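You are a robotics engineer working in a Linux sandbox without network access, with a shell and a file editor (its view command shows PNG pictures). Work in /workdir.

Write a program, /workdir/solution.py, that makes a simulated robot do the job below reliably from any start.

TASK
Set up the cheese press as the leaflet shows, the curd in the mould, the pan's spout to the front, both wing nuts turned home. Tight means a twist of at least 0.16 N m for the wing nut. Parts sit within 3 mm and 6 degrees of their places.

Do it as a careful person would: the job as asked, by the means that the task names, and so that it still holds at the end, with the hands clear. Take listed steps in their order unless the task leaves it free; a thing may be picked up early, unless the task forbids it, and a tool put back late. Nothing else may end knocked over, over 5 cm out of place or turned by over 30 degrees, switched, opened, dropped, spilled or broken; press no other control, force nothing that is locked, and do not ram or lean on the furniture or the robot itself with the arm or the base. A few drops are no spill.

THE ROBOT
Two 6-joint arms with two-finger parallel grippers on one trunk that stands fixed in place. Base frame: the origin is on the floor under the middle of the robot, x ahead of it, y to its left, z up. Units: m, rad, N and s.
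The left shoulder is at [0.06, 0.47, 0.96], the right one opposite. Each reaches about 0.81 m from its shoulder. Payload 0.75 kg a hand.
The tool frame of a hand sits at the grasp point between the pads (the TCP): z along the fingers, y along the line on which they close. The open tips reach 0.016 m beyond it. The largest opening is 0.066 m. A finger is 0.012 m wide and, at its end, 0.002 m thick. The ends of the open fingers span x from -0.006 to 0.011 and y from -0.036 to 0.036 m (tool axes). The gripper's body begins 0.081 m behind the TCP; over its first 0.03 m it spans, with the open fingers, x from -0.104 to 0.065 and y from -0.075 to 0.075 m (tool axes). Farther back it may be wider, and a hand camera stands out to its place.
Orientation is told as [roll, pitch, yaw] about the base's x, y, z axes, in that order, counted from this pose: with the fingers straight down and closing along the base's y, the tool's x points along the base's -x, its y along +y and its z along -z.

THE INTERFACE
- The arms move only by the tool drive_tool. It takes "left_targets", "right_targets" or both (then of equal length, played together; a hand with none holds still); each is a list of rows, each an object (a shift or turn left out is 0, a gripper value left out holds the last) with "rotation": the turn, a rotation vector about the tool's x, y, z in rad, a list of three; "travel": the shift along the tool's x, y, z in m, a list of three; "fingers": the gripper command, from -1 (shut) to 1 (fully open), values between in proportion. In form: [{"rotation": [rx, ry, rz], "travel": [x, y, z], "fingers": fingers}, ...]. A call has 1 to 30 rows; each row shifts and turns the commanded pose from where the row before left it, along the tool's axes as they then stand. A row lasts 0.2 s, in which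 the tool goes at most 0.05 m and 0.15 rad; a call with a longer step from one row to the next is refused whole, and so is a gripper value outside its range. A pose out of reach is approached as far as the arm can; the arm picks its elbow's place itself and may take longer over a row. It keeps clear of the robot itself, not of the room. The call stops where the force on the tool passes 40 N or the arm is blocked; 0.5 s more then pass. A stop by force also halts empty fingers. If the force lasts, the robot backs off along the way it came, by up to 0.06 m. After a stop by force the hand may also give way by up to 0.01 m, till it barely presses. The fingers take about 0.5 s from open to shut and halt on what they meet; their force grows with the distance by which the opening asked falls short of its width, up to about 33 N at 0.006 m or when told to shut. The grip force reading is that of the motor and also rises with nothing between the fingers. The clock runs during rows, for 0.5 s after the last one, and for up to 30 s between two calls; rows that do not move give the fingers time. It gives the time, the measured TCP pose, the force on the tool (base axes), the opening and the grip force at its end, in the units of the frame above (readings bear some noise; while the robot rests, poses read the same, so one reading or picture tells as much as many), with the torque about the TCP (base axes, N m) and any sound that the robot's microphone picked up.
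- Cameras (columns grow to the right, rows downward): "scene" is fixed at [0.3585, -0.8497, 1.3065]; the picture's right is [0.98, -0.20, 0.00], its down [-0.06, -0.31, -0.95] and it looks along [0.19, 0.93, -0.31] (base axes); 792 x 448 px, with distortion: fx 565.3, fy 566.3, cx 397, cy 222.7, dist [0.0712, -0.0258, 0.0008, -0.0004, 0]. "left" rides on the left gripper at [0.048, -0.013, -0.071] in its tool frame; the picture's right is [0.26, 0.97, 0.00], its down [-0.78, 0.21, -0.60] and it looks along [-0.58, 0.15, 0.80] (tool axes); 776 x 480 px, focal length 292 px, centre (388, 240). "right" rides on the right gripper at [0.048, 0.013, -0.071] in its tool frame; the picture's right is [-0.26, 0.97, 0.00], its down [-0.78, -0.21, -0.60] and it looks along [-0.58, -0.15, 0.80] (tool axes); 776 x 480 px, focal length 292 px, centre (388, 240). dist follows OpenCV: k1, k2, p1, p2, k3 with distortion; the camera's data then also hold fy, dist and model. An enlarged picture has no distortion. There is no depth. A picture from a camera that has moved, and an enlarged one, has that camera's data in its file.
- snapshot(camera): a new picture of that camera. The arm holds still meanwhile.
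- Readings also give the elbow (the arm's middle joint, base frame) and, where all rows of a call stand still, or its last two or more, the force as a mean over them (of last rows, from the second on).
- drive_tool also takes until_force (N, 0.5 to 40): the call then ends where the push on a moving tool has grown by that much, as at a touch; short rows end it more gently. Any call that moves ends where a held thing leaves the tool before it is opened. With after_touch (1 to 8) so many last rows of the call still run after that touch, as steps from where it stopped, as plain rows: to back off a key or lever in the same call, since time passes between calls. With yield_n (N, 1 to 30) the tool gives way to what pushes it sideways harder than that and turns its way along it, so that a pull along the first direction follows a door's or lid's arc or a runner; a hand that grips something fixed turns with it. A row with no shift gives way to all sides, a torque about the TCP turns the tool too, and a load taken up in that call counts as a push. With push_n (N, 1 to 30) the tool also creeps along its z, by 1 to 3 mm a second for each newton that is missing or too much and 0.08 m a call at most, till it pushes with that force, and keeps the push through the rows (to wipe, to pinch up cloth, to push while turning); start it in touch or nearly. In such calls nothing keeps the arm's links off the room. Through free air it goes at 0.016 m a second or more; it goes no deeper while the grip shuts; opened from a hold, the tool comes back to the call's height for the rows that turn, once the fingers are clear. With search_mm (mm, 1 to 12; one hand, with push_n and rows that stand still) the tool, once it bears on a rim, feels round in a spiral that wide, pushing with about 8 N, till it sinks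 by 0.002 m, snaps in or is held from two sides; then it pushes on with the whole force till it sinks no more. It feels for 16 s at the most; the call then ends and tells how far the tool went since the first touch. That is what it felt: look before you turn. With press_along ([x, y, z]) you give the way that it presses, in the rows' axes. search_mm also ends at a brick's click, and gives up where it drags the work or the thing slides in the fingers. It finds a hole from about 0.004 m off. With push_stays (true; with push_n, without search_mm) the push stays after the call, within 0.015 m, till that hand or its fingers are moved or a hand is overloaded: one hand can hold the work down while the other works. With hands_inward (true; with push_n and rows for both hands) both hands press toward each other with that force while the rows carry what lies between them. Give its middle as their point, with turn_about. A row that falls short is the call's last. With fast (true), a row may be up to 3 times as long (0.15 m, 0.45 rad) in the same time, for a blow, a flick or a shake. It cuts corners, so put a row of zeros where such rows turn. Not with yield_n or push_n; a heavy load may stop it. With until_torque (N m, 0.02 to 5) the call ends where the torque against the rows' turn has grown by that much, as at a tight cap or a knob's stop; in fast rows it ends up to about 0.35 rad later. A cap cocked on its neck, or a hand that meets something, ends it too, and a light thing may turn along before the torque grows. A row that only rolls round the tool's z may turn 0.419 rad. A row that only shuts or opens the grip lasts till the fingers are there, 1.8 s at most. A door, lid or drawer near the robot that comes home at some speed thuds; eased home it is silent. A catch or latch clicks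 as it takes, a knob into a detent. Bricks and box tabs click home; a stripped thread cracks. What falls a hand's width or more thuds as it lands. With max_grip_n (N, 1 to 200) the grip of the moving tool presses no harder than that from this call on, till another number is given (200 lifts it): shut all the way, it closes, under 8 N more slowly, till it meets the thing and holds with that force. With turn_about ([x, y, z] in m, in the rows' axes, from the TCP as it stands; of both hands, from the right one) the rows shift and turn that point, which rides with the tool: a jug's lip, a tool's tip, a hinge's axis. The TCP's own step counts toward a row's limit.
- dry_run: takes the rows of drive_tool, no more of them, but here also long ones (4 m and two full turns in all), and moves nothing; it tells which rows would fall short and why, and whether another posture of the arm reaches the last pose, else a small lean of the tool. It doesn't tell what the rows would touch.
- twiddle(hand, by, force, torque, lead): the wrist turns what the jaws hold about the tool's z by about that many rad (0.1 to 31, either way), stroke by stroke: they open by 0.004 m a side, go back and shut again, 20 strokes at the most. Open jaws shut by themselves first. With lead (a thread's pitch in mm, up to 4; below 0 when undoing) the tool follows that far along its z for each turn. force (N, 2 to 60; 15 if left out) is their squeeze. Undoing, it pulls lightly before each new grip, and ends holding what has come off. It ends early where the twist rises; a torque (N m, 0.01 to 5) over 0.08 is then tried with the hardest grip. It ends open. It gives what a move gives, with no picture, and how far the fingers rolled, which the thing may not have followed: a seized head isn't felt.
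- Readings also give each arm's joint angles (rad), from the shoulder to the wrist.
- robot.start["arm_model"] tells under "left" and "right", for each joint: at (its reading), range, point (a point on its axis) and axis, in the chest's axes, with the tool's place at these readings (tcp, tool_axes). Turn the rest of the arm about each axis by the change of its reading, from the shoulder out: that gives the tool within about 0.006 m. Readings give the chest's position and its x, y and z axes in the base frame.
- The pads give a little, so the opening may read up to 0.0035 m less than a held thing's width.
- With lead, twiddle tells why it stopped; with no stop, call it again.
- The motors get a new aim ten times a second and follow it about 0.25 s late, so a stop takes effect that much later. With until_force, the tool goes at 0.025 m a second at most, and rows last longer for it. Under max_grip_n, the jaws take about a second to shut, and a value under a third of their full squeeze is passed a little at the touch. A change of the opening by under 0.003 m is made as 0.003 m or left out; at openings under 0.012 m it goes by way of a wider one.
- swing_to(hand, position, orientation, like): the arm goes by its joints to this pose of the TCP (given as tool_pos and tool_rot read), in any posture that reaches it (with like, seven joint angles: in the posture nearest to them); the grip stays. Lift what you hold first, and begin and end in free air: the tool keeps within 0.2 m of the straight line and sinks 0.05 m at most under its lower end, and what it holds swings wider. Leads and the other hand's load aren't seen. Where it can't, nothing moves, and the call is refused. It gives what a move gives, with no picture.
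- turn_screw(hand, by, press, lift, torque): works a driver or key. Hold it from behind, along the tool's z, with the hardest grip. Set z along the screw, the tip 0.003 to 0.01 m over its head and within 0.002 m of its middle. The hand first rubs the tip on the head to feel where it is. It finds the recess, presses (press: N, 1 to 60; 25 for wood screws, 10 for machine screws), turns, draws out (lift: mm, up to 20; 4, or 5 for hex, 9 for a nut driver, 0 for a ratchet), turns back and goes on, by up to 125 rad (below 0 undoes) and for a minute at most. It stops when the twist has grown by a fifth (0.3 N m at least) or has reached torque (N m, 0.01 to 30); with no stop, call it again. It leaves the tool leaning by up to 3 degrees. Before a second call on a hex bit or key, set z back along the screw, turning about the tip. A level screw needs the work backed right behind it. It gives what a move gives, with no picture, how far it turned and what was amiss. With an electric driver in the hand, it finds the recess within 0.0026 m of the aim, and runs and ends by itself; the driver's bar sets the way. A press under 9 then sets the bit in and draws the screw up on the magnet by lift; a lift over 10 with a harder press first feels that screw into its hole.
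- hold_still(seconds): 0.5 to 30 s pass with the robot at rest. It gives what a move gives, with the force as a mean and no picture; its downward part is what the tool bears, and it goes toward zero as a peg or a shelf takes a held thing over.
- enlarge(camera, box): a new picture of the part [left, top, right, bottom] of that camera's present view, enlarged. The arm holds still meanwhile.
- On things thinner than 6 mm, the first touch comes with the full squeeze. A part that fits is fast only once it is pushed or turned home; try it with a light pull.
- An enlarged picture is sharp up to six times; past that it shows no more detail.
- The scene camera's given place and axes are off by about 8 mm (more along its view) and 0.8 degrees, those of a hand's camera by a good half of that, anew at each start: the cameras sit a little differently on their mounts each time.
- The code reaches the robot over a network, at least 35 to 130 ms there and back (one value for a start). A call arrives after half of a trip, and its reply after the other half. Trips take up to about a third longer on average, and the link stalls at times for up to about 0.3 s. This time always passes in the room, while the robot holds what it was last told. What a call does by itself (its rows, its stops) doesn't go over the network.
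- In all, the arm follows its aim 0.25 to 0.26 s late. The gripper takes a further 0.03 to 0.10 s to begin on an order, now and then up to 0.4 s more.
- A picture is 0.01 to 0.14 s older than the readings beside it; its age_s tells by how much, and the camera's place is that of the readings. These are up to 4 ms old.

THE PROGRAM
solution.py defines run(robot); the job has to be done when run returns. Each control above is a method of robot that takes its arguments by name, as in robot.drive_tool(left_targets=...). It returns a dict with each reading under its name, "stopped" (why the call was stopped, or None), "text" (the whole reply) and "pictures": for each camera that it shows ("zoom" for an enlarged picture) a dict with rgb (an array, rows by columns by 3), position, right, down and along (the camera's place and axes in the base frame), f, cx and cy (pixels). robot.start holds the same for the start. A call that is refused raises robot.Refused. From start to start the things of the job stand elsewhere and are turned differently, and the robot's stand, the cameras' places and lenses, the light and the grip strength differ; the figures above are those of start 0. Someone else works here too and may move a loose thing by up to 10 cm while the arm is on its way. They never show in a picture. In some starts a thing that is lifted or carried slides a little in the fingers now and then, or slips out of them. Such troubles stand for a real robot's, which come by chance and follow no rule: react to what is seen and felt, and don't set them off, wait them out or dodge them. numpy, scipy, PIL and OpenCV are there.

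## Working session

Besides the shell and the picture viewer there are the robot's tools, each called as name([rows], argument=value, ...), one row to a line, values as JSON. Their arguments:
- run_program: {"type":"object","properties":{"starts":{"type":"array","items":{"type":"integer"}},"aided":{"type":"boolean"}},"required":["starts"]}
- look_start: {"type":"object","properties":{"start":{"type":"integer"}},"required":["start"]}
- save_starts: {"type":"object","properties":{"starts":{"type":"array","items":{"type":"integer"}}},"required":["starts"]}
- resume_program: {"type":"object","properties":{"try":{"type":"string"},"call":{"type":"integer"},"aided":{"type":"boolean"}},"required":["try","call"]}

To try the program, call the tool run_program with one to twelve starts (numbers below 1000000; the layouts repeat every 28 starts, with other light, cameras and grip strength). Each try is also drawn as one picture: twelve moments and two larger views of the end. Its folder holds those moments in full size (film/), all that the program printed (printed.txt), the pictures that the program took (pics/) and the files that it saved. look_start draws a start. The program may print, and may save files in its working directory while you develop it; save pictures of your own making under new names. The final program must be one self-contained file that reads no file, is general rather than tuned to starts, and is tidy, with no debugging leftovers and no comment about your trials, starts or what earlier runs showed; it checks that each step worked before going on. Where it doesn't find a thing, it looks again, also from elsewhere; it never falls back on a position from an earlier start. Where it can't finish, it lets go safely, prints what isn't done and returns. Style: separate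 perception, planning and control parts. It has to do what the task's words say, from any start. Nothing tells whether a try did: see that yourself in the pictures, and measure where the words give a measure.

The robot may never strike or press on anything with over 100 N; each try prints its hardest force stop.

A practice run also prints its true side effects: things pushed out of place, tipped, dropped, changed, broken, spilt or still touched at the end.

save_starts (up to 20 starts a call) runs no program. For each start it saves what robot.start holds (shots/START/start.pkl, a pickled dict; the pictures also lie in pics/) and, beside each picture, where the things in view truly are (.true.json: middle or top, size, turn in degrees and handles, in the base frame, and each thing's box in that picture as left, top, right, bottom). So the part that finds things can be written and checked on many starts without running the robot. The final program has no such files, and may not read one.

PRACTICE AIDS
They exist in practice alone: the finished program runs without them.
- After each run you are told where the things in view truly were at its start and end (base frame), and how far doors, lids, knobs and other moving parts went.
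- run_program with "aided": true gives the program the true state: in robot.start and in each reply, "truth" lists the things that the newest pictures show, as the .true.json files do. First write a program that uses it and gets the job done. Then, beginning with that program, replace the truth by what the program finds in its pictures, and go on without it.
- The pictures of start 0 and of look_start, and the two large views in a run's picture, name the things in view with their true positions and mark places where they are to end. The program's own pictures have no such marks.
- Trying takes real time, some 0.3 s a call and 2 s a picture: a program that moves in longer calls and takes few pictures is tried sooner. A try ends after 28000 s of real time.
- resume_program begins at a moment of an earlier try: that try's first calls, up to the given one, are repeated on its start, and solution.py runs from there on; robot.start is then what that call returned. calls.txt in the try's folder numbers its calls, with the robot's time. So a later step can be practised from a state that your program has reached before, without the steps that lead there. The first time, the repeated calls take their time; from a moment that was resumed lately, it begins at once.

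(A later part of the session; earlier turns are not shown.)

run_program(starts=[85,95,96,97,99,100,102,103,104,107], aided=true)

```text
start 85: the program ran to its end; ended at 1931 s after 1078 calls; force stops 0; side effects: none; picture: runs/038_start85/film.png
truly, at the start (base frame, m): press base middle [0.534, 0.095, 1.032], turned -178.0 degrees; drip pan middle [0.496, 0.479, 0.934], turned -92.0 degrees; draining grid middle [0.503, 0.282, 0.942], turned -137.0 degrees; cheese mould middle [0.369, 0.314, 0.962], turned -178.0 degrees; wrapped curd middle [0.36, 0.414, 0.952], turned -92.0 degrees; follower disc middle [0.372, 0.58, 0.935], turned -179.0 degrees; pusher block middle [0.293, -0.053, 0.933], turned -169.0 degrees; pressure bar middle [0.538, -0.283, 0.935], turned -89.0 degrees; press spring middle [0.495, -0.131, 0.945], turned -26.0 degrees; spring washer middle [0.453, -0.304, 0.935], turned -89.0 degrees; press spring middle [0.395, -0.18, 0.945], turned -113.0 degrees; spring washer middle [0.454, -0.369, 0.935], turned -89.0 degrees; wing nut middle [0.367, -0.265, 0.937], turned -89.0 degrees; wing nut middle [0.346, -0.354, 0.934], turned 37.0 degrees; press parts board middle [0.453, -0.284, 0.928], turned -89.0 degrees; dairy board middle [0.444, 0.396, 0.92], turned -92.0 degrees
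truly, at the end (base frame, m): press base middle [0.383, 0.038, 1.032], turned -89.0 degrees; drip pan middle [0.369, 0.037, 0.952], turned -90.0 degrees; draining grid middle [0.384, 0.037, 0.964], turned -89.0 degrees; cheese mould middle [0.383, 0.037, 0.989], turned 135.0 degrees; follower disc middle [0.383, 0.036, 1.021], turned 137.0 degrees; pusher block middle [0.383, 0.037, 1.049], turned -57.0 degrees; pressure bar middle [0.383, 0.038, 1.077], turned -89.0 degrees; press spring middle [0.38, 0.132, 1.107], turned -8.0 degrees; spring washer middle [0.381, 0.133, 1.129], turned -90.0 degrees; press spring middle [0.384, -0.058, 1.107], turned -82.0 degrees; spring washer middle [0.385, -0.056, 1.129], turned -28.0 degrees; wing nut middle [0.381, 0.133, 1.145], turned -30.0 degrees; wing nut middle [0.385, -0.057, 1.145], turned 151.0 degrees; dairy board middle [0.444, 0.396, 0.92], turned -92.0 degrees; press parts board middle [0.453, -0.284, 0.928], turned -89.0 degrees
truly, parts that move: citrus press lever turns from 0 (shut) to 112 (open) degrees: -0 at the start, -0 to -0 on the way, -0 at the end
The press is set up and both wing nuts are tight.

start 95: the program ran to its end; ended at 1912 s after 1085 calls; force stops 0; side effects: none; picture: runs/038_start95/film.png
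truly, at the start (base frame, m): press base middle [0.524, 0.097, 1.032], turned 31.0 degrees; drip pan middle [0.558, 0.5, 0.934], turned -90.0 degrees; draining grid middle [0.664, 0.334, 0.939], turned 178.0 degrees; cheese mould middle [0.435, 0.315, 0.962], turned -90.0 degrees; wrapped curd middle [0.403, 0.442, 0.952], turned 114.0 degrees; follower disc middle [0.424, 0.591, 0.936], turned -152.0 degrees; pusher block middle [0.407, -0.115, 0.957], turned -149.0 degrees; pressure bar middle [0.624, -0.242, 0.935], turned 83.0 degrees; press spring middle [0.524, -0.076, 0.945], turned 136.0 degrees; spring washer middle [0.511, -0.246, 0.935], turned -91.0 degrees; press spring middle [0.405, -0.397, 0.935], turned -44.0 degrees; spring washer middle [0.51, -0.311, 0.935], turned -91.0 degrees; wing nut middle [0.447, -0.228, 0.934], turned -44.0 degrees; wing nut middle [0.432, -0.344, 0.934], turned -124.0 degrees
truly, at the end (base frame, m): press base middle [0.47, 0.111, 1.032], turned 51.0 degrees; drip pan middle [0.481, 0.103, 0.952], turned 51.0 degrees; draining grid middle [0.471, 0.111, 0.964], turned 50.0 degrees; cheese mould middle [0.47, 0.112, 0.989], turned -100.0 degrees; follower disc middle [0.471, 0.111, 1.021], turned 138.0 degrees; pusher block middle [0.47, 0.111, 1.049], turned -129.0 degrees; pressure bar middle [0.47, 0.111, 1.077], turned 51.0 degrees; press spring middle [0.409, 0.038, 1.107], turned 171.0 degrees; spring washer middle [0.41, 0.037, 1.129], turned -12.0 degrees; press spring middle [0.531, 0.184, 1.107], turned -17.0 degrees; spring washer middle [0.53, 0.184, 1.129], turned -56.0 degrees; wing nut middle [0.409, 0.037, 1.145], turned 156.0 degrees; wing nut middle [0.53, 0.184, 1.145], turned 68.0 degrees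; dairy board middle [0.51, 0.415, 0.92], turned -90.0 degrees
truly, parts that move: jar cabinet right drawer slides from 0 (shut) to 424 (open) mm: 0 at the start, 0 to 0 on the way, 0 at the end; baking cabinet left drawer slides from 0 (shut) to 424 (open) mm: 0 at the start, 0 to 0 on the way, 0 at the end; baking cabinet right drawer slides from 0 (shut) to 424 (open) mm: 0 at the start, 0 to 0 on the way, 0 at the end
The press is set up and both wing nuts are tight.

start 96: the program ran to its end; ended at 1750 s after 1015 calls; force stops 0; side effects: none; picture: runs/038_start96/film.png
truly, at the start (base frame, m): press base middle [0.517, -0.046, 1.032], turned -1.0 degrees; drip pan middle [0.57, 0.369, 0.934], turned -12.0 degrees; draining grid middle [0.523, 0.199, 0.942], turned -4.0 degrees; cheese mould middle [0.392, 0.203, 0.962], turned -99.0 degrees; wrapped curd middle [0.379, 0.332, 0.952], turned 92.0 degrees; follower disc middle [0.394, 0.475, 0.937], turned 86.0 degrees; pusher block middle [0.424, -0.205, 0.957], turned 72.0 degrees; pressure bar middle [0.536, -0.453, 0.935], turned 95.0 degrees; press spring middle [0.313, -0.372, 0.945], turned 125.0 degrees; spring washer middle [0.443, -0.369, 0.935], turned -92.0 degrees; press spring middle [0.36, -0.215, 0.945], turned -136.0 degrees; spring washer middle [0.44, -0.434, 0.935], turned -92.0 degrees; wing nut middle [0.343, -0.313, 0.934], turned 78.0 degrees; wing nut middle [0.349, -0.442, 0.934], turned -132.0 degrees; dairy board middle [0.481, 0.29, 0.92], turned -99.0 degrees; press parts board middle [0.444, -0.349, 0.928], turned -92.0 degrees
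truly, at the end (base frame, m): press base middle [0.387, -0.024, 1.032], turned 91.0 degrees; drip pan middle [0.401, -0.025, 0.952], turned 89.0 degrees; draining grid middle [0.388, -0.025, 0.964], turned 91.0 degrees; cheese mould middle [0.388, -0.024, 0.989], turned -80.0 degrees; pusher block middle [0.387, -0.023, 1.049], turned 73.0 degrees; pressure bar middle [0.387, -0.023, 1.077], turned -89.0 degrees; press spring middle [0.387, 0.071, 1.107], turned -114.0 degrees; spring washer middle [0.388, -0.118, 1.129], turned -45.0 degrees; press spring middle [0.389, -0.118, 1.107], turned -136.0 degrees; spring washer middle [0.386, 0.071, 1.129], turned -1.0 degrees; wing nut middle [0.389, -0.119, 1.145], turned 136.0 degrees; wing nut middle [0.386, 0.071, 1.145], turned 151.0 degrees; press parts board middle [0.444, -0.349, 0.928], turned -92.0 degrees; dairy board middle [0.482, 0.29, 0.92], turned -99.0 degrees
truly, parts that move: jar cabinet right drawer slides from 0 (shut) to 424 (open) mm: 0 at the start, 0 to 0 on the way, 0 at the end; baking cabinet right drawer slides from 0 (shut) to 424 (open) mm: 0 at the start, 0 to 0 on the way, 0 at the end; baking cabinet left drawer slides from 0 (shut) to 424 (open) mm: 0 at the start, 0 to 0 on the way, 0 at the end
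The press is set up and both wing nuts are tight.

start 97: the program ran to its end; ended at 1723 s after 933 calls; force stops 0; side effects: none; picture: runs/038_start97/film.png
truly, at the start (base frame, m): press base middle [0.518, 0.123, 1.032], turned -68.0 degrees; drip pan middle [0.565, 0.567, 0.934], turned -98.0 degrees; draining grid middle [0.58, 0.391, 0.942], turned -78.0 degrees; cheese mould middle [0.418, 0.401, 0.962], turned -98.0 degrees; wrapped curd middle [0.404, 0.53, 0.952], turned -137.0 degrees; follower disc middle [0.409, 0.673, 0.937], turned 34.0 degrees; pusher block middle [0.377, -0.204, 0.957], turned 11.0 degrees; pressure bar middle [0.595, -0.195, 0.935], turned -90.0 degrees; press spring middle [0.431, -0.179, 0.945], turned 22.0 degrees; spring washer middle [0.51, -0.215, 0.935], turned -90.0 degrees; press spring middle [0.425, -0.078, 0.945], turned 14.0 degrees; spring washer middle [0.51, -0.28, 0.935], turned -90.0 degrees; wing nut middle [0.421, -0.274, 0.934], turned 157.0 degrees; wing nut middle [0.443, -0.37, 0.925], turned -76.0 degrees; press parts board middle [0.51, -0.195, 0.928], turned -90.0 degrees
truly, at the end (base frame, m): press base middle [0.421, 0.144, 1.032], turned -85.0 degrees; drip pan middle [0.408, 0.142, 0.952], turned -84.0 degrees; draining grid middle [0.422, 0.143, 0.964], turned -86.0 degrees; cheese mould middle [0.422, 0.144, 0.989], turned -170.0 degrees; follower disc middle [0.421, 0.145, 1.021], turned -66.0 degrees; pusher block middle [0.421, 0.145, 1.049], turned 90.0 degrees; pressure bar middle [0.421, 0.144, 1.077], turned -85.0 degrees; press spring middle [0.428, 0.05, 1.107], turned 87.0 degrees; spring washer middle [0.413, 0.239, 1.129], turned -85.0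 degrees; press spring middle [0.412, 0.24, 1.107], turned 3.0 degrees; spring washer middle [0.429, 0.05, 1.129], turned -143.0 degrees; wing nut middle [0.413, 0.239, 1.145], turned 96.0 degrees; wing nut middle [0.429, 0.049, 1.145], turned 110.0 degrees; dairy board middle [0.506, 0.489, 0.92], turned -98.0 degrees
truly, parts that move: citrus press lever turns from 0 (shut) to 112 (open) degrees: -0 at the start, -0 to -0 on the way, -0 at the end; baking cabinet left drawer slides from 0 (shut) to 424 (open) mm: 0 at the start, 0 to 0 on the way, 0 at the end
The press is set up and both wing nuts are tight.

start 99: the program ran to its end; ended at 1953 s after 1063 calls; force stops 0; side effects: none; picture: runs/038_start99/film.png
truly, at the start (base frame, m): press base middle [0.533, 0.084, 1.032], turned 17.0 degrees; drip pan middle [0.554, 0.467, 0.934], turned -92.0 degrees; draining grid middle [0.618, 0.313, 0.942], turned -174.0 degrees; cheese mould middle [0.426, 0.285, 0.962], turned -92.0 degrees; wrapped curd middle [0.419, 0.4, 0.952], turned -92.0 degrees; follower disc middle [0.391, 0.572, 0.935], turned 41.0 degrees; pusher block middle [0.501, -0.225, 0.957], turned 7.0 degrees; pressure bar middle [0.598, -0.401, 0.935], turned 73.0 degrees; press spring middle [0.366, -0.125, 0.935], turned 105.0 degrees; spring washer middle [0.51, -0.315, 0.935], turned -90.0 degrees; press spring middle [0.354, -0.328, 0.924], turned 101.0 degrees; spring washer middle [0.51, -0.38, 0.935], turned -90.0 degrees; wing nut middle [0.444, -0.193, 0.934], turned -55.0 degrees; wing nut middle [0.454, -0.355, 0.934], turned 74.0 degrees; press parts board middle [0.51, -0.295, 0.928], turned -90.0 degrees; dairy board middle [0.504, 0.383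, 0.92], turned -92.0 degrees
truly, at the end (base frame, m): press base middle [0.453, 0.016, 1.032], turned -73.0 degrees; drip pan middle [0.439, 0.013, 0.952], turned -75.0 degrees; draining grid middle [0.454, 0.018, 0.964], turned -76.0 degrees; cheese mould middle [0.453, 0.017, 0.989], turned -109.0 degrees; follower disc middle [0.452, 0.016, 1.021], turned -16.0 degrees; pusher block middle [0.452, 0.016, 1.049], turned 40.0 degrees; pressure bar middle [0.452, 0.016, 1.077], turned 107.0 degrees; press spring middle [0.424, 0.107, 1.107], turned 115.0 degrees; spring washer middle [0.425, 0.107, 1.129], turned -136.0 degrees; press spring middle [0.479, -0.075, 1.107], turned -144.0 degrees; spring washer middle [0.479, -0.075, 1.129], turned -29.0 degrees; wing nut middle [0.425, 0.107, 1.145], turned 167.0 degrees; wing nut middle [0.48, -0.075, 1.145], turned 136.0 degrees; dairy board middle [0.504, 0.383, 0.92], turned -92.0 degrees; press parts board middle [0.51, -0.295, 0.928], turned -90.0 degrees
truly, parts that move: baking cabinet right drawer slides from 0 (shut) to 424 (open) mm: 0 at the start, 0 to 0 on the way, 0 at the end; baking cabinet left drawer slides from 0 (shut) to 424 (open) mm: 0 at the start, 0 to 0 on the way, 0 at the end
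The press is set up and both wing nuts are tight.

start 100: the program ran to its end; ended at 1700 s after 929 calls; force stops 0; side effects: none; picture: runs/038_start100/film.png
truly, at the start (base frame, m): press base middle [0.431, 0.138, 1.032], turned 49.0 degrees; drip pan middle [0.499, 0.568, 0.934], turned -94.0 degrees; draining grid middle [0.576, 0.413, 0.942], turned 160.0 degrees; cheese mould middle [0.362, 0.393, 0.962], turned -94.0 degrees; wrapped curd middle [0.361, 0.509, 0.952], turned -94.0 degrees; follower disc middle [0.321, 0.657, 0.938], turned -32.0 degrees; pusher block middle [0.398, -0.338, 0.957], turned 64.0 degrees; pressure bar middle [0.553, -0.195, 0.935], turned -90.0 degrees; press spring middle [0.309, -0.06, 0.923], turned 95.0 degrees; spring washer middle [0.468, -0.215, 0.935], turned -90.0 degrees; press spring middle [0.348, -0.172, 0.945], turned 40.0 degrees; spring washer middle [0.468, -0.28, 0.935], turned -90.0 degrees; wing nut middle [0.383, -0.176, 0.937], turned -90.0 degrees; wing nut middle [0.371, -0.243, 0.934], turned -49.0 degrees; press parts board middle [0.468, -0.195, 0.928], turned -90.0 degrees; dairy board middle [0.445, 0.487, 0.92], turned -94.0 degrees
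truly, at the end (base frame, m): press base middle [0.436, 0.13, 1.032], turned 21.0 degrees; drip pan middle [0.442, 0.117, 0.952], turned 21.0 degrees; draining grid middle [0.438, 0.13, 0.964], turned 19.0 degrees; cheese mould middle [0.437, 0.13, 0.989], turned -162.0 degrees; follower disc middle [0.436, 0.13, 1.021], turned -118.0 degrees; pusher block middle [0.437, 0.13, 1.049], turned 24.0 degrees; pressure bar middle [0.437, 0.13, 1.077], turned 21.0 degrees; press spring middle [0.347, 0.098, 1.107], turned -17.0 degrees; spring washer middle [0.348, 0.097, 1.129], turned -160.0 degrees; press spring middle [0.525, 0.163, 1.107], turned 58.0 degrees; spring washer middle [0.525, 0.163, 1.129], turned -70.0 degrees; wing nut middle [0.347, 0.097, 1.145], turned -25.0 degrees; wing nut middle [0.525, 0.163, 1.145], turned 50.0 degrees; dairy board middle [0.445, 0.487, 0.92], turned -94.0 degrees
truly, parts that move: citrus press lever turns from 0 (shut) to 112 (open) degrees: -0 at the start, -0 to -0 on the way, -0 at the end; baking cabinet left drawer slides from 0 (shut) to 424 (open) mm: 0 at the start, 0 to 0 on the way, 0 at the end; baking cabinet right drawer slides from 0 (shut) to 424 (open) mm: 0 at the start, 0 to 0 on the way, 0 at the end; jar cabinet right drawer slides from 0 (shut) to 424 (open) mm: 0 at the start, 0 to 0 on the way, 0 at the end
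The press is set up and both wing nuts are tight.

start 102: the program ran to its end; ended at 1779 s after 999 calls; force stops 0; side effects: none; picture: runs/038_start102/film.png
truly, at the start (base frame, m): press base middle [0.48, 0.172, 1.032], turned 170.0 degrees; drip pan middle [0.526, 0.605, 0.934], turned 83.0 degrees; draining grid middle [0.554, 0.449, 0.942], turned -170.0 degrees; cheese mould middle [0.399, 0.407, 0.962], turned -85.0 degrees; wrapped curd middle [0.379, 0.51, 0.952], turned -84.0 degrees; follower disc middle [0.326, 0.611, 0.939], turned -118.0 degrees; pusher block middle [0.349, -0.02, 0.957], turned -112.0 degrees; pressure bar middle [0.556, -0.182, 0.935], turned -95.0 degrees; press spring middle [0.491, -0.242, 0.945], turned -114.0 degrees; spring washer middle [0.451, -0.203, 0.935], turned -96.0 degrees; press spring middle [0.335, -0.085, 0.945], turned 157.0 degrees; spring washer middle [0.444, -0.267, 0.935], turned -96.0 degrees; wing nut middle [0.38, -0.135, 0.934], turned 28.0 degrees; wing nut middle [0.371, -0.312, 0.934], turned 34.0 degrees; press parts board middle [0.453, -0.183, 0.928], turned -96.0 degrees; dairy board middle [0.465, 0.504, 0.92], turned -84.0 degrees
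truly, at the end (base frame, m): press base middle [0.378, 0.157, 1.032], turned 89.0 degrees; drip pan middle [0.392, 0.156, 0.952], turned 88.0 degrees; draining grid middle [0.379, 0.155, 0.964], turned 89.0 degrees; cheese mould middle [0.379, 0.155, 0.989], turned -162.0 degrees; follower disc middle [0.379, 0.156, 1.021], turned 169.0 degrees; pusher block middle [0.378, 0.156, 1.049], turned -140.0 degrees; pressure bar middle [0.378, 0.156, 1.077], turned 89.0 degrees; press spring middle [0.381, 0.251, 1.107], turned -112.0 degrees; spring washer middle [0.377, 0.061, 1.129], turned -34.0 degrees; press spring middle [0.376, 0.06, 1.107], turned 156.0 degrees; spring washer middle [0.38, 0.251, 1.129], turned -91.0 degrees; wing nut middle [0.377, 0.062, 1.145], turned 149.0 degrees; wing nut middle [0.38, 0.252, 1.145], turned 45.0 degrees; dairy board middle [0.465, 0.504, 0.92], turned -84.0 degrees
truly, parts that move: citrus press lever turns from 0 (shut) to 112 (open) degrees: -0 at the start, -0 to -0 on the way, -0 at the end; tortilla press lever turns from 0 (shut) to 112 (open) degrees: -0 at the start, -0 to -0 on the way, -0 at the end; baking cabinet left drawer slides from 0 (shut) to 424 (open) mm: 0 at the start, 0 to 0 on the way, 0 at the end
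The press is set up and both wing nuts are tight.

start 103: the program ran to its end; ended at 1814 s after 1025 calls; force stops 0; side effects: none; picture: runs/038_start103/film.png
truly, at the start (base frame, m): press base middle [0.558, 0.132, 1.032], turned 156.0 degrees; drip pan middle [0.604, 0.539, 0.934], turned -92.0 degrees; draining grid middle [0.663, 0.386, 0.942], turned -107.0 degrees; cheese mould middle [0.459, 0.353, 0.962], turned 106.0 degrees; wrapped curd middle [0.447, 0.461, 0.952], turned 166.0 degrees; follower disc middle [0.413, 0.575, 0.937], turned -165.0 degrees; pusher block middle [0.513, -0.133, 0.957], turned 157.0 degrees; pressure bar middle [0.64, -0.251, 0.935], turned -96.0 degrees; press spring middle [0.696, -0.136, 0.945], turned 11.0 degrees; spring washer middle [0.553, -0.262, 0.935], turned -96.0 degrees; press spring middle [0.463, -0.111, 0.945], turned 157.0 degrees; spring washer middle [0.546, -0.326, 0.935], turned -96.0 degrees; wing nut middle [0.473, -0.213, 0.937], turned -96.0 degrees; wing nut middle [0.471, -0.279, 0.934], turned 53.0 degrees
truly, at the end (base frame, m): press base middle [0.481, 0.136, 1.032], turned 77.0 degrees; drip pan middle [0.495, 0.132, 0.952], turned 77.0 degrees; draining grid middle [0.482, 0.134, 0.964], turned 77.0 degrees; cheese mould middle [0.482, 0.133, 0.989], turned 123.0 degrees; follower disc middle [0.482, 0.134, 1.021], turned 107.0 degrees; pusher block middle [0.481, 0.134, 1.049], turned -173.0 degrees; pressure bar middle [0.482, 0.135, 1.077], turned -103.0 degrees; press spring middle [0.503, 0.227, 1.107], turned 60.0 degrees; spring washer middle [0.46, 0.042, 1.129], turned -88.0 degrees; press spring middle [0.46, 0.042, 1.107], turned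 159.0 degrees; spring washer middle [0.503, 0.228, 1.129], turned -119.0 degrees; wing nut middle [0.46, 0.043, 1.145], turned -57.0 degrees; wing nut middle [0.503, 0.229, 1.145], turned 21.0 degrees; dairy board middle [0.553, 0.456, 0.92], turned -92.0 degrees
truly, parts that move: jar cabinet right drawer slides from 0 (shut) to 424 (open) mm: 0 at the start, 0 to 0 on the way, 0 at the end; baking cabinet left drawer slides from 0 (shut) to 424 (open) mm: 0 at the start, 0 to 0 on the way, 0 at the end; baking cabinet right drawer slides from 0 (shut) to 424 (open) mm: 0 at the start, 0 to 0 on the way, 0 at the end
The press is set up and both wing nuts are tight.

start 104: the program ran to its end; ended at 1773 s after 1024 calls; force stops 0; side effects: none; picture: runs/038_start104/film.png
truly, at the start (base frame, m): press base middle [0.481, 0.065, 1.032], turned 96.0 degrees; drip pan middle [0.493, 0.507, 0.934], turned -86.0 degrees; draining grid middle [0.518, 0.293, 0.942], turned -161.0 degrees; cheese mould middle [0.383, 0.314, 0.962], turned -86.0 degrees; wrapped curd middle [0.347, 0.433, 0.952], turned 163.0 degrees; follower disc middle [0.349, 0.605, 0.934], turned -151.0 degrees; pusher block middle [0.362, -0.167, 0.957], turned 10.0 degrees; pressure bar middle [0.534, -0.259, 0.935], turned -95.0 degrees; press spring middle [0.397, -0.266, 0.945], turned 63.0 degrees; spring washer middle [0.448, -0.272, 0.935], turned -95.0 degrees; press spring middle [0.574, -0.319, 0.945], turned -70.0 degrees; spring washer middle [0.443, -0.337, 0.935], turned -95.0 degrees; wing nut middle [0.355, -0.246, 0.934], turned 91.0 degrees; wing nut middle [0.355, -0.392, 0.934], turned 1.0 degrees; press parts board middle [0.449,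 -0.252, 0.928], turned -95.0 degrees; dairy board middle [0.451, 0.419, 0.92], turned -86.0 degrees
truly, at the end (base frame, m): press base middle [0.378, 0.107, 1.032], turned 93.0 degrees; drip pan middle [0.391, 0.106, 0.952], turned 89.0 degrees; draining grid middle [0.378, 0.107, 0.964], turned 93.0 degrees; cheese mould middle [0.377, 0.108, 0.989], turned -143.0 degrees; follower disc middle [0.378, 0.107, 1.021], turned 119.0 degrees; pusher block middle [0.378, 0.107, 1.049], turned 29.0 degrees; pressure bar middle [0.378, 0.107, 1.077], turned 93.0 degrees; press spring middle [0.383, 0.012, 1.107], turned 102.0 degrees; spring washer middle [0.383, 0.012, 1.129], turned -60.0 degrees; press spring middle [0.374, 0.201, 1.107], turned -90.0 degrees; spring washer middle [0.374, 0.202, 1.129], turned -60.0 degrees; wing nut middle [0.383, 0.012, 1.145], turned 138.0 degrees; wing nut middle [0.373, 0.202, 1.145], turned 137.0 degrees; dairy board middle [0.451, 0.419, 0.92], turned -86.0 degrees; press parts board middle [0.45, -0.254, 0.928], turned -94.0 degrees
truly, parts that move: citrus press lever turns from 0 (shut) to 112 (open) degrees: -0 at the start, -0 to -0 on the way, -0 at the end; baking cabinet left drawer slides from 0 (shut) to 424 (open) mm: 0 at the start, 0 to 0 on the way, 0 at the end; jar cabinet right drawer slides from 0 (shut) to 424 (open) mm: 0 at the start, 0 to 0 on the way, 0 at the end; baking cabinet right drawer slides from 0 (shut) to 424 (open) mm: 0 at the start, 0 to 0 on the way, 0 at the end
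The press is set up and both wing nuts are tight.

start 107: the program ran to its end; ended at 508 s after 304 calls; force stops 0; side effects: none; picture: runs/038_start107/film.png
truly, at the start (base frame, m): press base middle [0.443, -0.072, 1.032], turned -2.0 degrees; drip pan middle [0.488, 0.356, 0.934], turned -90.0 degrees; draining grid middle [0.535, 0.101, 0.94], turned 11.0 degrees; cheese mould middle [0.377, 0.18, 0.962], turned 170.0 degrees; wrapped curd middle [0.344, 0.283, 0.952], turned 16.0 degrees; follower disc middle [0.317, 0.425, 0.939], turned -6.0 degrees; pusher block middle [0.426, -0.295, 0.957], turned 89.0 degrees; pressure bar middle [0.312, -0.356, 0.931], turned -87.0 degrees; press spring middle [0.39, -0.484, 0.945], turned -18.0 degrees; spring washer middle [0.461, -0.372, 0.935], turned -87.0 degrees; press spring middle [0.504, -0.476, 0.945], turned -80.0 degrees; spring washer middle [0.464, -0.437, 0.935], turned -87.0 degrees; wing nut middle [0.385, -0.238, 0.934], turned -169.0 degrees; wing nut middle [0.393, -0.412, 0.934], turned 35.0 degrees; press parts board middle [0.46, -0.352, 0.928], turned -87.0 degrees; dairy board middle [0.439, 0.272, 0.92], turned -90.0 degrees
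truly, at the end (base frame, m): press base middle [0.408, -0.077, 1.032], turned -1.0 degrees; drip pan middle [0.408, -0.09, 0.952], turned -1.0 degrees; draining grid middle [0.409, -0.076, 0.964], turned 0.0 degrees; cheese mould middle [0.408, -0.076, 0.989], turned 116.0 degrees; follower disc middle [0.409, -0.076, 1.021], turned 5.0 degrees; pusher block middle [0.409, -0.075, 1.049], turned 134.0 degrees; pressure bar middle [0.371, -0.186, 0.933], turned -7.0 degrees; press spring middle [0.39, -0.484, 0.945], turned -18.0 degrees; spring washer middle [0.461, -0.372, 0.935], turned -87.0 degrees; press spring middle [0.504, -0.476, 0.945], turned -80.0 degrees; spring washer middle [0.464, -0.437, 0.935], turned -87.0 degrees; wing nut middle [0.386, -0.236, 0.934], turned -171.0 degrees; wing nut middle [0.393, -0.412, 0.934], turned 35.0 degrees; press parts board middle [0.46, -0.352, 0.928], turned -87.0 degrees; dairy board middle [0.439, 0.272, 0.92], turned -90.0 degrees
truly, parts that move: baking cabinet right drawer slides from 0 (shut) to 424 (open) mm: 0 at the start, 0 to 0 on the way, 0 at the end; baking cabinet left drawer slides from 0 (shut) to 424 (open) mm: 0 at the start, 0 to 0 on the way, 0 at the end; jar cabinet right drawer slides from 0 (shut) to 424 (open) mm: 0 at the start, 0 to 0 on the way, 0 at the end
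Given up, because no way to bring the bar to its place. Not done: fit the bar, fit the spring, fit the spring, fit the washer, fit the washer, fit the nut, fit the nut, turn a wing nut home, turn a wing nut home.
```

```bash
cd /workdir && for s in 85 95 96 97 99 100 102 103 104 107; do echo "== $s"; grep '!!' runs/038_start$s/log.txt | cut -c1-170; done
```

```text
== 85
== 95
== 96
== 97
#907 t1678 r3310     !! plan_strokes NoWay no arm can turn the nut
== 99
== 100
== 102
#272 t436 r868    !! run Stopped the left arm was stopped: stopped in row 2 (left hand): the held thing left the tool; the commanded pose is now the measured one
#272 t436 r868   !! fit Stopped the left arm was stopped: stopped in row 2 (left hand): the held thing left the tool; the commanded pose is now the measured one
== 103
== 104
#780 t1301 r2644   !! turn_home Lost the base was lost from sight
#997 t1739 r3592     !! plan_strokes NoWay no arm can turn the nut
== 107
#289 t458 r885    !! run Stopped the right arm was stopped: stopped in row 6 (right hand): the held thing left the tool; the commanded pose is now the measured one
#289 t458 r885   !! fit Stopped the right arm was stopped: stopped in row 6 (right hand): the held thing left the tool; the commanded pose is now the measured one
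#302 t485 r917    !! plan_transfer NoWay no way to bring the bar to its place
#302 t485 r917   !! fit NoWay no way to bring the bar to its place
#302 t485 r920    !! plan_transfer NoWay no way to bring the bar to its place
#302 t485 r920   !! fit NoWay no way to bring the bar to its place
#302 t485 r924    !! plan_transfer NoWay no way to bring the bar to its place
#302 t485 r924   !! fit NoWay no way to bring the bar to its place
#302 t485 r928    !! plan_transfer NoWay no way to bring the bar to its place
#302 t485 r928   !! fit NoWay no way to bring the bar to its place
```

View /workdir/runs/038_start107/film.png

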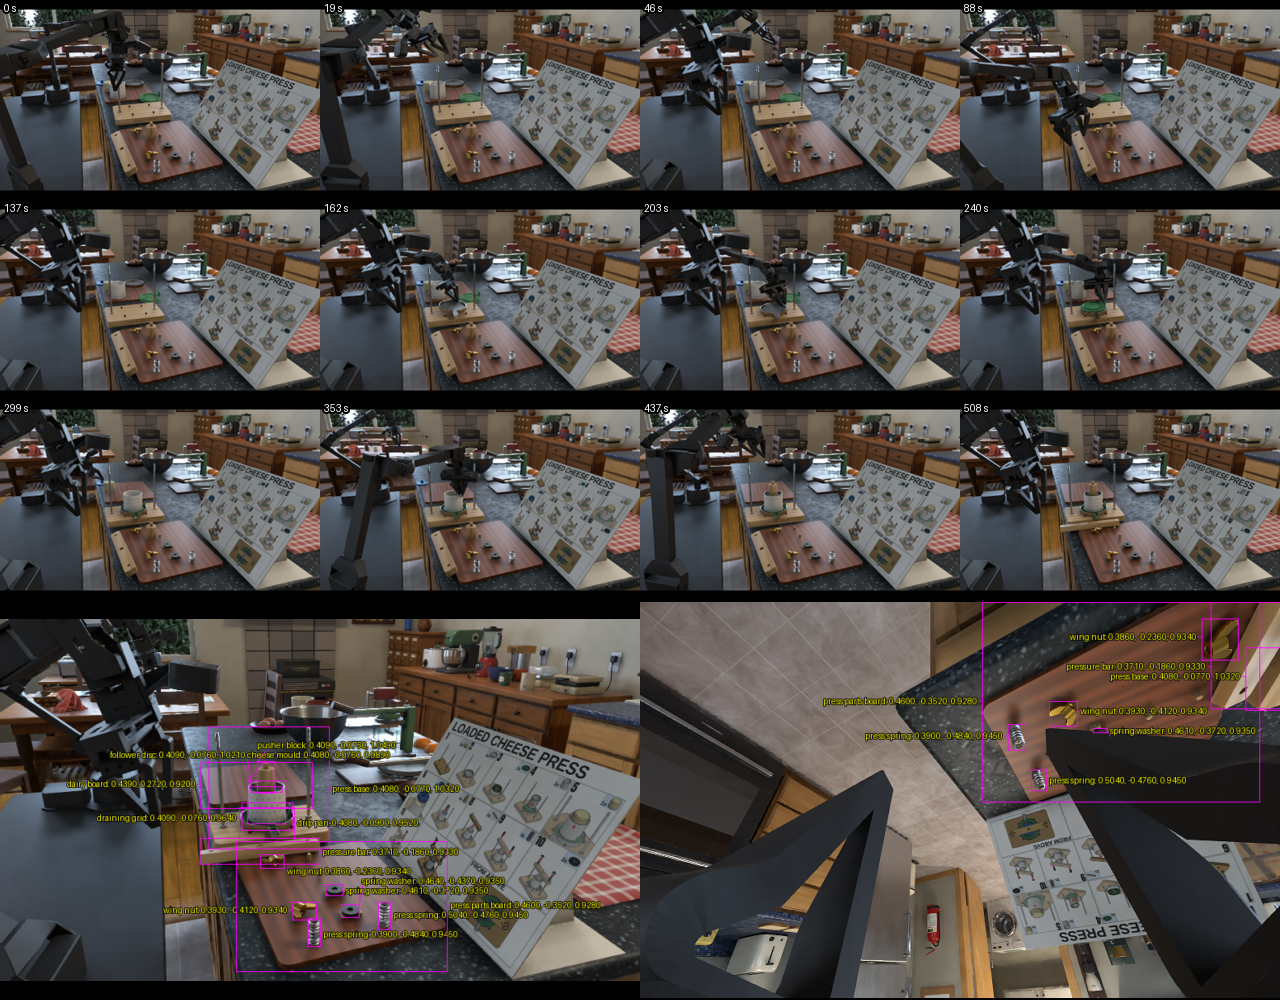

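```bash
cd /workdir && tail -70 runs/038_start107/log.txt | cut -c1-220; ls runs/038_start107 | tr '\n' ' '
```

```text
#237 t394 r792    fit377 thing mould v2 sup 0.78 d [ 0.03 -0.34 -0.25] [-0.  0.  0.]
#237 t394 r792    HOVER [-0.3 -0.4] TRUE (-1 1) z115 t0 y9
#239 t396 r797    fit378 load follower v1 sup 0.77 d [ 0.74 -0.06  0.48] [ 0.2  0.1 -0.2]
#241 t397 r800    fit379 load follower v1 sup 0.74 d [ 0.75 -0.06  0.44] [ 0.2  0.1 -0.2]
#243 t400 r803    check_seat left follower off [0. 0. 0.]
#244 t400 r804     fit380 on_guide follower v1 sup 0.77 d [0.45 0.32 0.29] [0. 0. 0.]
#244 t400 r804  checkpoint 243 fit  step5:pusher
#244 t400 r804  fit  step5:pusher
#244 t400 r804   plan_transfer -> [<right lean 30 az 30 at [ 425. -293.  925.] c0.0> <right lean 30 az 74 at [ 407.  -74. 1016.] c0.3 FINAL>] 0s
#244 t400 r804   take  pusher[ 425. -294.  957.] t0 <right lean 30 az 30 at [ 425. -293.  925.] c0.0>
#248 t408 r812    fit381 thing pusher v1 sup 0.72 d [-0.12 -0.16  0.02] [-0.1 -0.1 -0. ]
#250 t410 r814    fit382 thing pusher v1 sup 0.72 d [ 0.01 -0.04 -0.31] [-0. -0. -0.]
#251 t412 r815    settle 1 [ 0.35 -0.42  0.13]
#252 t413 r818    shut -> 34.4 F [-0.1, 0.4, 5.2]
#254 t415 r822    fit383 load pusher v1 sup 0.73 d [-0.29  0.18  0.37] [-0.1 -0.2  0. ]
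#254 t415 r822   plan_transfer -> [<right lean 30 az 74 at [ 407.  -74. 1016.] c0.1 FINAL>] 0s
#254 t415 r822   run right pusher off [  16.7 -219.5  -62.4]
#257 t419 r828    fit384 load pusher v1 sup 0.78 d [ 0.03 -0.02  0.04] [ 0. -0. -0.]
#260 t422 r834    fit385 load pusher v1 sup 0.80 d [ 0.09 -0.01 -0.09] [-0.  -0.1  0. ]
#260 t422 r834    fit386 s press v2 sup 0.58 d [ 0.24 -0.01  0.46] [-0.  -0.  -0.2]
#260 t422 r834    fit387 press base v2 sup 0.73 d [ 0.33 -0.63 -0.17] [0.  0.  0.4]
#264 t427 r842    settle 2 [-0.39 -0.08 -1.03]
#265 t427 r843    fit388 load pusher v1 sup 0.79 d [ 0.1  -0.01 -0.02] [-0.  0.  0.]
#265 t427 r843    fit389 thing follower v2 sup 0.70 d [ 0.1   0.21 -0.3 ] [-0.  0.  0.]
#265 t427 r843    HOVER [-0.5 -0.3] TRUE (1 1) z123 t0 y-45
#267 t429 r848    fit390 load pusher v1 sup 0.80 d [ 0.1  -0.01 -0.02] [-0.  0.  0.]
#269 t430 r851    fit391 load pusher v1 sup 0.80 d [ 0.06 -0.02  0.01] [-0. -0.  0.]
#271 t433 r854    check_seat right pusher off [0. 0. 0.]
#272 t433 r855     fit392 on_guide pusher v1 sup 0.74 d [-0.51  0.08  0.44] [ 0.1 -0.1 -0. ]
#272 t433 r855   align  step5:pusher
#276 t438 r861    fit393 s press v1 sup 0.55 d [-0.08  0.24 -0.01] [-0.   0.  -0.1]
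#276 t438 r861    fit394 press base v1 sup 0.76 d [-0.1   0.1   0.17] [-0.  0. -0.]
#276 t438 r861    fit395 thing pusher v1 sup 0.65 d [0.22 0.02 0.  ] [-0.  0.  0.]
#276 t438 r861    fit396 thing mould v1 sup 0.76 d [-0.07  0.04 -0.  ] [-0.  0.  0.]
#276 t438 r861    fit397 thing pusher v1 sup 0.65 d [-0.  0.  0.] [-0.  0. -0.]
#276 t438 r861  checkpoint 275 fit  step6:bar
#276 t438 r861  fit  step6:bar
#276 t438 r861   plan_transfer -> [<right lean -43 az -266 at [ 314. -354.  921.] c0.5> <right lean -40 az -180 at [ 406.  -75. 1091.] c1.0 FINAL>] 0s
#276 t438 r861   take  bar[ 310. -354.  931.] t18 <right lean -43 az -266 at [ 314. -354.  921.] c0.5>
#281 t446 r868    fit398 thing bar v1 sup 0.79 d [ 0.61  0.29 -0.07] [-0.3 -3.1 -0.2]
#283 t448 r872    fit399 thing bar v1 sup 0.79 d [-0.18 -0.16 -0.25] [0.  0.2 0. ]
#284 t450 r874    settle 1 [ 0.39  0.06 -0.98]
#285 t452 r875    shut -> 35.7 F [-1.1, -1.2, 4.2]
#287 t454 r879    fit400 load bar v1 sup 0.82 d [-0.22  0.17  0.42] [-0.2 -0.2 -0.2]
#287 t454 r880    fit401 load bar v1 sup 0.83 d [-0.21  0.18  0.42] [-0.3 -0.2 -0.2]
#287 t454 r880   plan_transfer -> [<right lean -40 az -180 at [ 406.  -75. 1086.] c0.7 FINAL>] 0s
#287 t454 r880   run right bar off [ -93.9 -279.2 -117.2]
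#289 t458 r885    !! run Stopped the right arm was stopped: stopped in row 6 (right hand): the held thing left the tool; the commanded pose is now the measured one
#289 t458 r885   !! fit Stopped the right arm was stopped: stopped in row 6 (right hand): the held thing left the tool; the commanded pose is now the measured one
#290 t459 r886  find_again  bar[ 336. -234. 1126.] t4
#302 t485 r914   fit402 > bar v3 sup 0.76 d [ 1.39 -0.01  7.4 ] [-14.   -0.3   2.4]
#302 t485 r914  checkpoint 301 fit  step6:bar
#302 t485 r914  fit  step6:bar
#302 t485 r917    !! plan_transfer NoWay no way to bring the bar to its place
#302 t485 r917   !! fit NoWay no way to bring the bar to its place
#302 t485 r917  checkpoint 301 fit  step6:bar
#302 t485 r917  fit  step6:bar
#302 t485 r920    !! plan_transfer NoWay no way to bring the bar to its place
#302 t485 r920   !! fit NoWay no way to bring the bar to its place
#302 t485 r920  checkpoint 301 fit  step6:bar
#302 t485 r920  fit  step6:bar
#302 t485 r924    !! plan_transfer NoWay no way to bring the bar to its place
#302 t485 r924   !! fit NoWay no way to bring the bar to its place
#302 t485 r924  checkpoint 301 fit  step6:bar
#302 t485 r924  fit  step6:bar
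#302 t485 r928    !! plan_transfer NoWay no way to bring the bar to its place
#302 t485 r928   !! fit NoWay no way to bring the bar to its place
#302 t485 r928  checkpoint 301 withdraw 
#302 t485 r928  withdraw 
#304 t508 r944  end 369 MB
calls.txt film film.png fit001.jpg fit002.jpg fit003.jpg fit004.jpg fit005.jpg fit006.jpg fit007.jpg fit008.jpg fit009.jpg fit010.jpg fit011.jpg fit012.jpg fit013.jpg fit014.jpg fit015.jpg fit016.jpg fit017.jpg fit018.jpg fit019.jpg fit020.jpg fit021.jpg fit022.jpg fit023.jpg fit024.jpg fit025.jpg fit026.jpg fit027.jpg fit028.jpg fit029.jpg fit030.jpg fit031.jpg fit032.jpg fit033.jpg fit034.jpg fit035.jpg fit036.jpg fit037.jpg fit038.jpg fit039.jpg fit040.jpg fit041.jpg fit042.jpg fit043.jpg fit044.jpg fit045.jpg fit046.jpg fit047.jpg fit048.jpg fit049.jpg fit050.jpg fit051.jpg fit052.jpg fit053.jpg fit054.jpg fit055.jpg fit056.jpg fit057.jpg fit058.jpg fit059.jpg fit060.jpg fit061.jpg fit062.jpg fit063.jpg fit064.jpg fit065.jpg fit066.jpg fit067.jpg fit068.jpg fit069.jpg fit070.jpg fit071.jpg fit072.jpg fit073.jpg fit074.jpg fit075.jpg fit076.jpg fit077.jpg fit078.jpg fit079.jpg fit080.jpg fit081.jpg fit082.jpg fit083.jpg fit084.jpg fit085.jpg fit086.jpg fit087.jpg fit088.jpg fit089.jpg fit090.jpg fit091.jpg fit092.jpg fit093.jpg fit094.jpg fit095.jpg fit096.jpg fit097.jpg fit098.jpg fit099.jpg fit100.jpg fit101.jpg fit102.jpg fit103.jpg fit104.jpg fit105.jpg fit106.jpg fit107.jpg fit108.jpg fit109.jpg fit110.jpg fit111.jpg fit112.jpg fit113.jpg fit114.jpg fit115.jpg fit116.jpg fit117.jpg fit118.jpg fit119.jpg fit120.jpg fit121.jpg fit122.jpg fit123.jpg fit124.jpg fit125.jpg fit126.jpg fit127.jpg fit128.jpg fit129.jpg fit130.jpg fit131.jpg fit132.jpg fit133.jpg fit134.jpg fit135.jpg fit136.jpg fit137.jpg fit138.jpg fit139.jpg fit140.jpg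 fit141.jpg fit142.jpg fit143.jpg fit144.jpg fit145.jpg fit146.jpg fit147.jpg fit148.jpg fit149.jpg fit150.jpg fit151.jpg fit152.jpg fit153.jpg fit154.jpg fit155.jpg fit156.jpg fit157.jpg fit158.jpg fit159.jpg fit160.jpg fit161.jpg fit162.jpg fit163.jpg fit164.jpg fit165.jpg fit166.jpg fit167.jpg fit168.jpg fit169.jpg fit170.jpg fit171.jpg fit172.jpg fit173.jpg fit174.jpg fit175.jpg fit176.jpg fit177.jpg fit178.jpg fit179.jpg fit180.jpg fit181.jpg fit182.jpg fit183.jpg fit184.jpg fit185.jpg fit186.jpg fit187.jpg fit188.jpg fit189.jpg fit190.jpg fit191.jpg fit192.jpg fit193.jpg fit194.jpg fit195.jpg fit196.jpg fit197.jpg fit198.jpg fit199.jpg fit200.jpg fit201.jpg fit202.jpg fit203.jpg fit204.jpg fit205.jpg fit206.jpg fit207.jpg fit208.jpg fit209.jpg fit210.jpg fit211.jpg fit212.jpg fit213.jpg fit214.jpg fit215.jpg fit216.jpg fit217.jpg fit218.jpg fit219.jpg fit220.jpg fit221.jpg fit222.jpg fit223.jpg fit224.jpg fit225.jpg fit226.jpg fit227.jpg fit228.jpg fit229.jpg fit230.jpg fit231.jpg fit232.jpg fit233.jpg fit234.jpg fit235.jpg fit236.jpg fit237.jpg fit238.jpg fit239.jpg fit240.jpg fit241.jpg fit242.jpg fit243.jpg fit244.jpg fit245.jpg fit246.jpg fit247.jpg fit248.jpg fit249.jpg fit250.jpg fit251.jpg fit252.jpg fit253.jpg fit254.jpg fit255.jpg fit256.jpg fit257.jpg fit258.jpg fit259.jpg fit260.jpg fit261.jpg fit262.jpg fit263.jpg fit264.jpg fit265.jpg fit266.jpg fit267.jpg fit268.jpg fit269.jpg fit270.jpg fit271.jpg fit272.jpg fit273.jpg fit274.jpg fit275.jpg fit276.jpg fit277.jpg fit278.jpg fit279.jpg fit280.jpg fit281.jpg fit282.jpg fit283.jpg fit284.jpg fit285.jpg fit286.jpg fit287.jpg fit288.jpg fit289.jpg fit290.jpg fit291.jpg fit292.jpg fit293.jpg fit294.jpg fit295.jpg fit296.jpg fit297.jpg fit298.jpg fit299.jpg fit300.jpg fit301.jpg fit302.jpg fit303.jpg fit304.jpg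 fit305.jpg fit306.jpg fit307.jpg fit308.jpg fit309.jpg fit310.jpg fit311.jpg fit312.jpg fit313.jpg fit314.jpg fit315.jpg fit316.jpg fit317.jpg fit318.jpg fit319.jpg fit320.jpg fit321.jpg fit322.jpg fit323.jpg fit324.jpg fit325.jpg fit326.jpg fit327.jpg fit328.jpg fit329.jpg fit330.jpg fit331.jpg fit332.jpg fit333.jpg fit334.jpg fit335.jpg fit336.jpg fit337.jpg fit338.jpg fit339.jpg fit340.jpg fit341.jpg fit342.jpg fit343.jpg fit344.jpg fit345.jpg fit346.jpg fit347.jpg fit348.jpg fit349.jpg fit350.jpg fit351.jpg fit352.jpg fit353.jpg fit354.jpg fit355.jpg fit356.jpg fit357.jpg fit358.jpg fit359.jpg fit360.jpg fit361.jpg fit362.jpg fit363.jpg fit364.jpg fit365.jpg fit366.jpg fit367.jpg fit368.jpg fit369.jpg fit370.jpg fit371.jpg fit372.jpg fit373.jpg fit374.jpg fit375.jpg fit376.jpg fit377.jpg fit378.jpg fit379.jpg fit380.jpg fit381.jpg fit382.jpg fit383.jpg fit384.jpg fit385.jpg fit386.jpg fit387.jpg fit388.jpg fit389.jpg fit390.jpg fit391.jpg fit392.jpg fit393.jpg fit394.jpg fit395.jpg fit396.jpg fit397.jpg fit398.jpg fit399.jpg fit400.jpg fit401.jpg fit402.jpg log.pkl log.txt pics printed.txt solution.py state_108.pkl state_140.pkl state_168.pkl state_214.pkl state_243.pkl state_275.pkl state_301.pkl state_40.pkl state_42.pkl state_54.pkl 
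```

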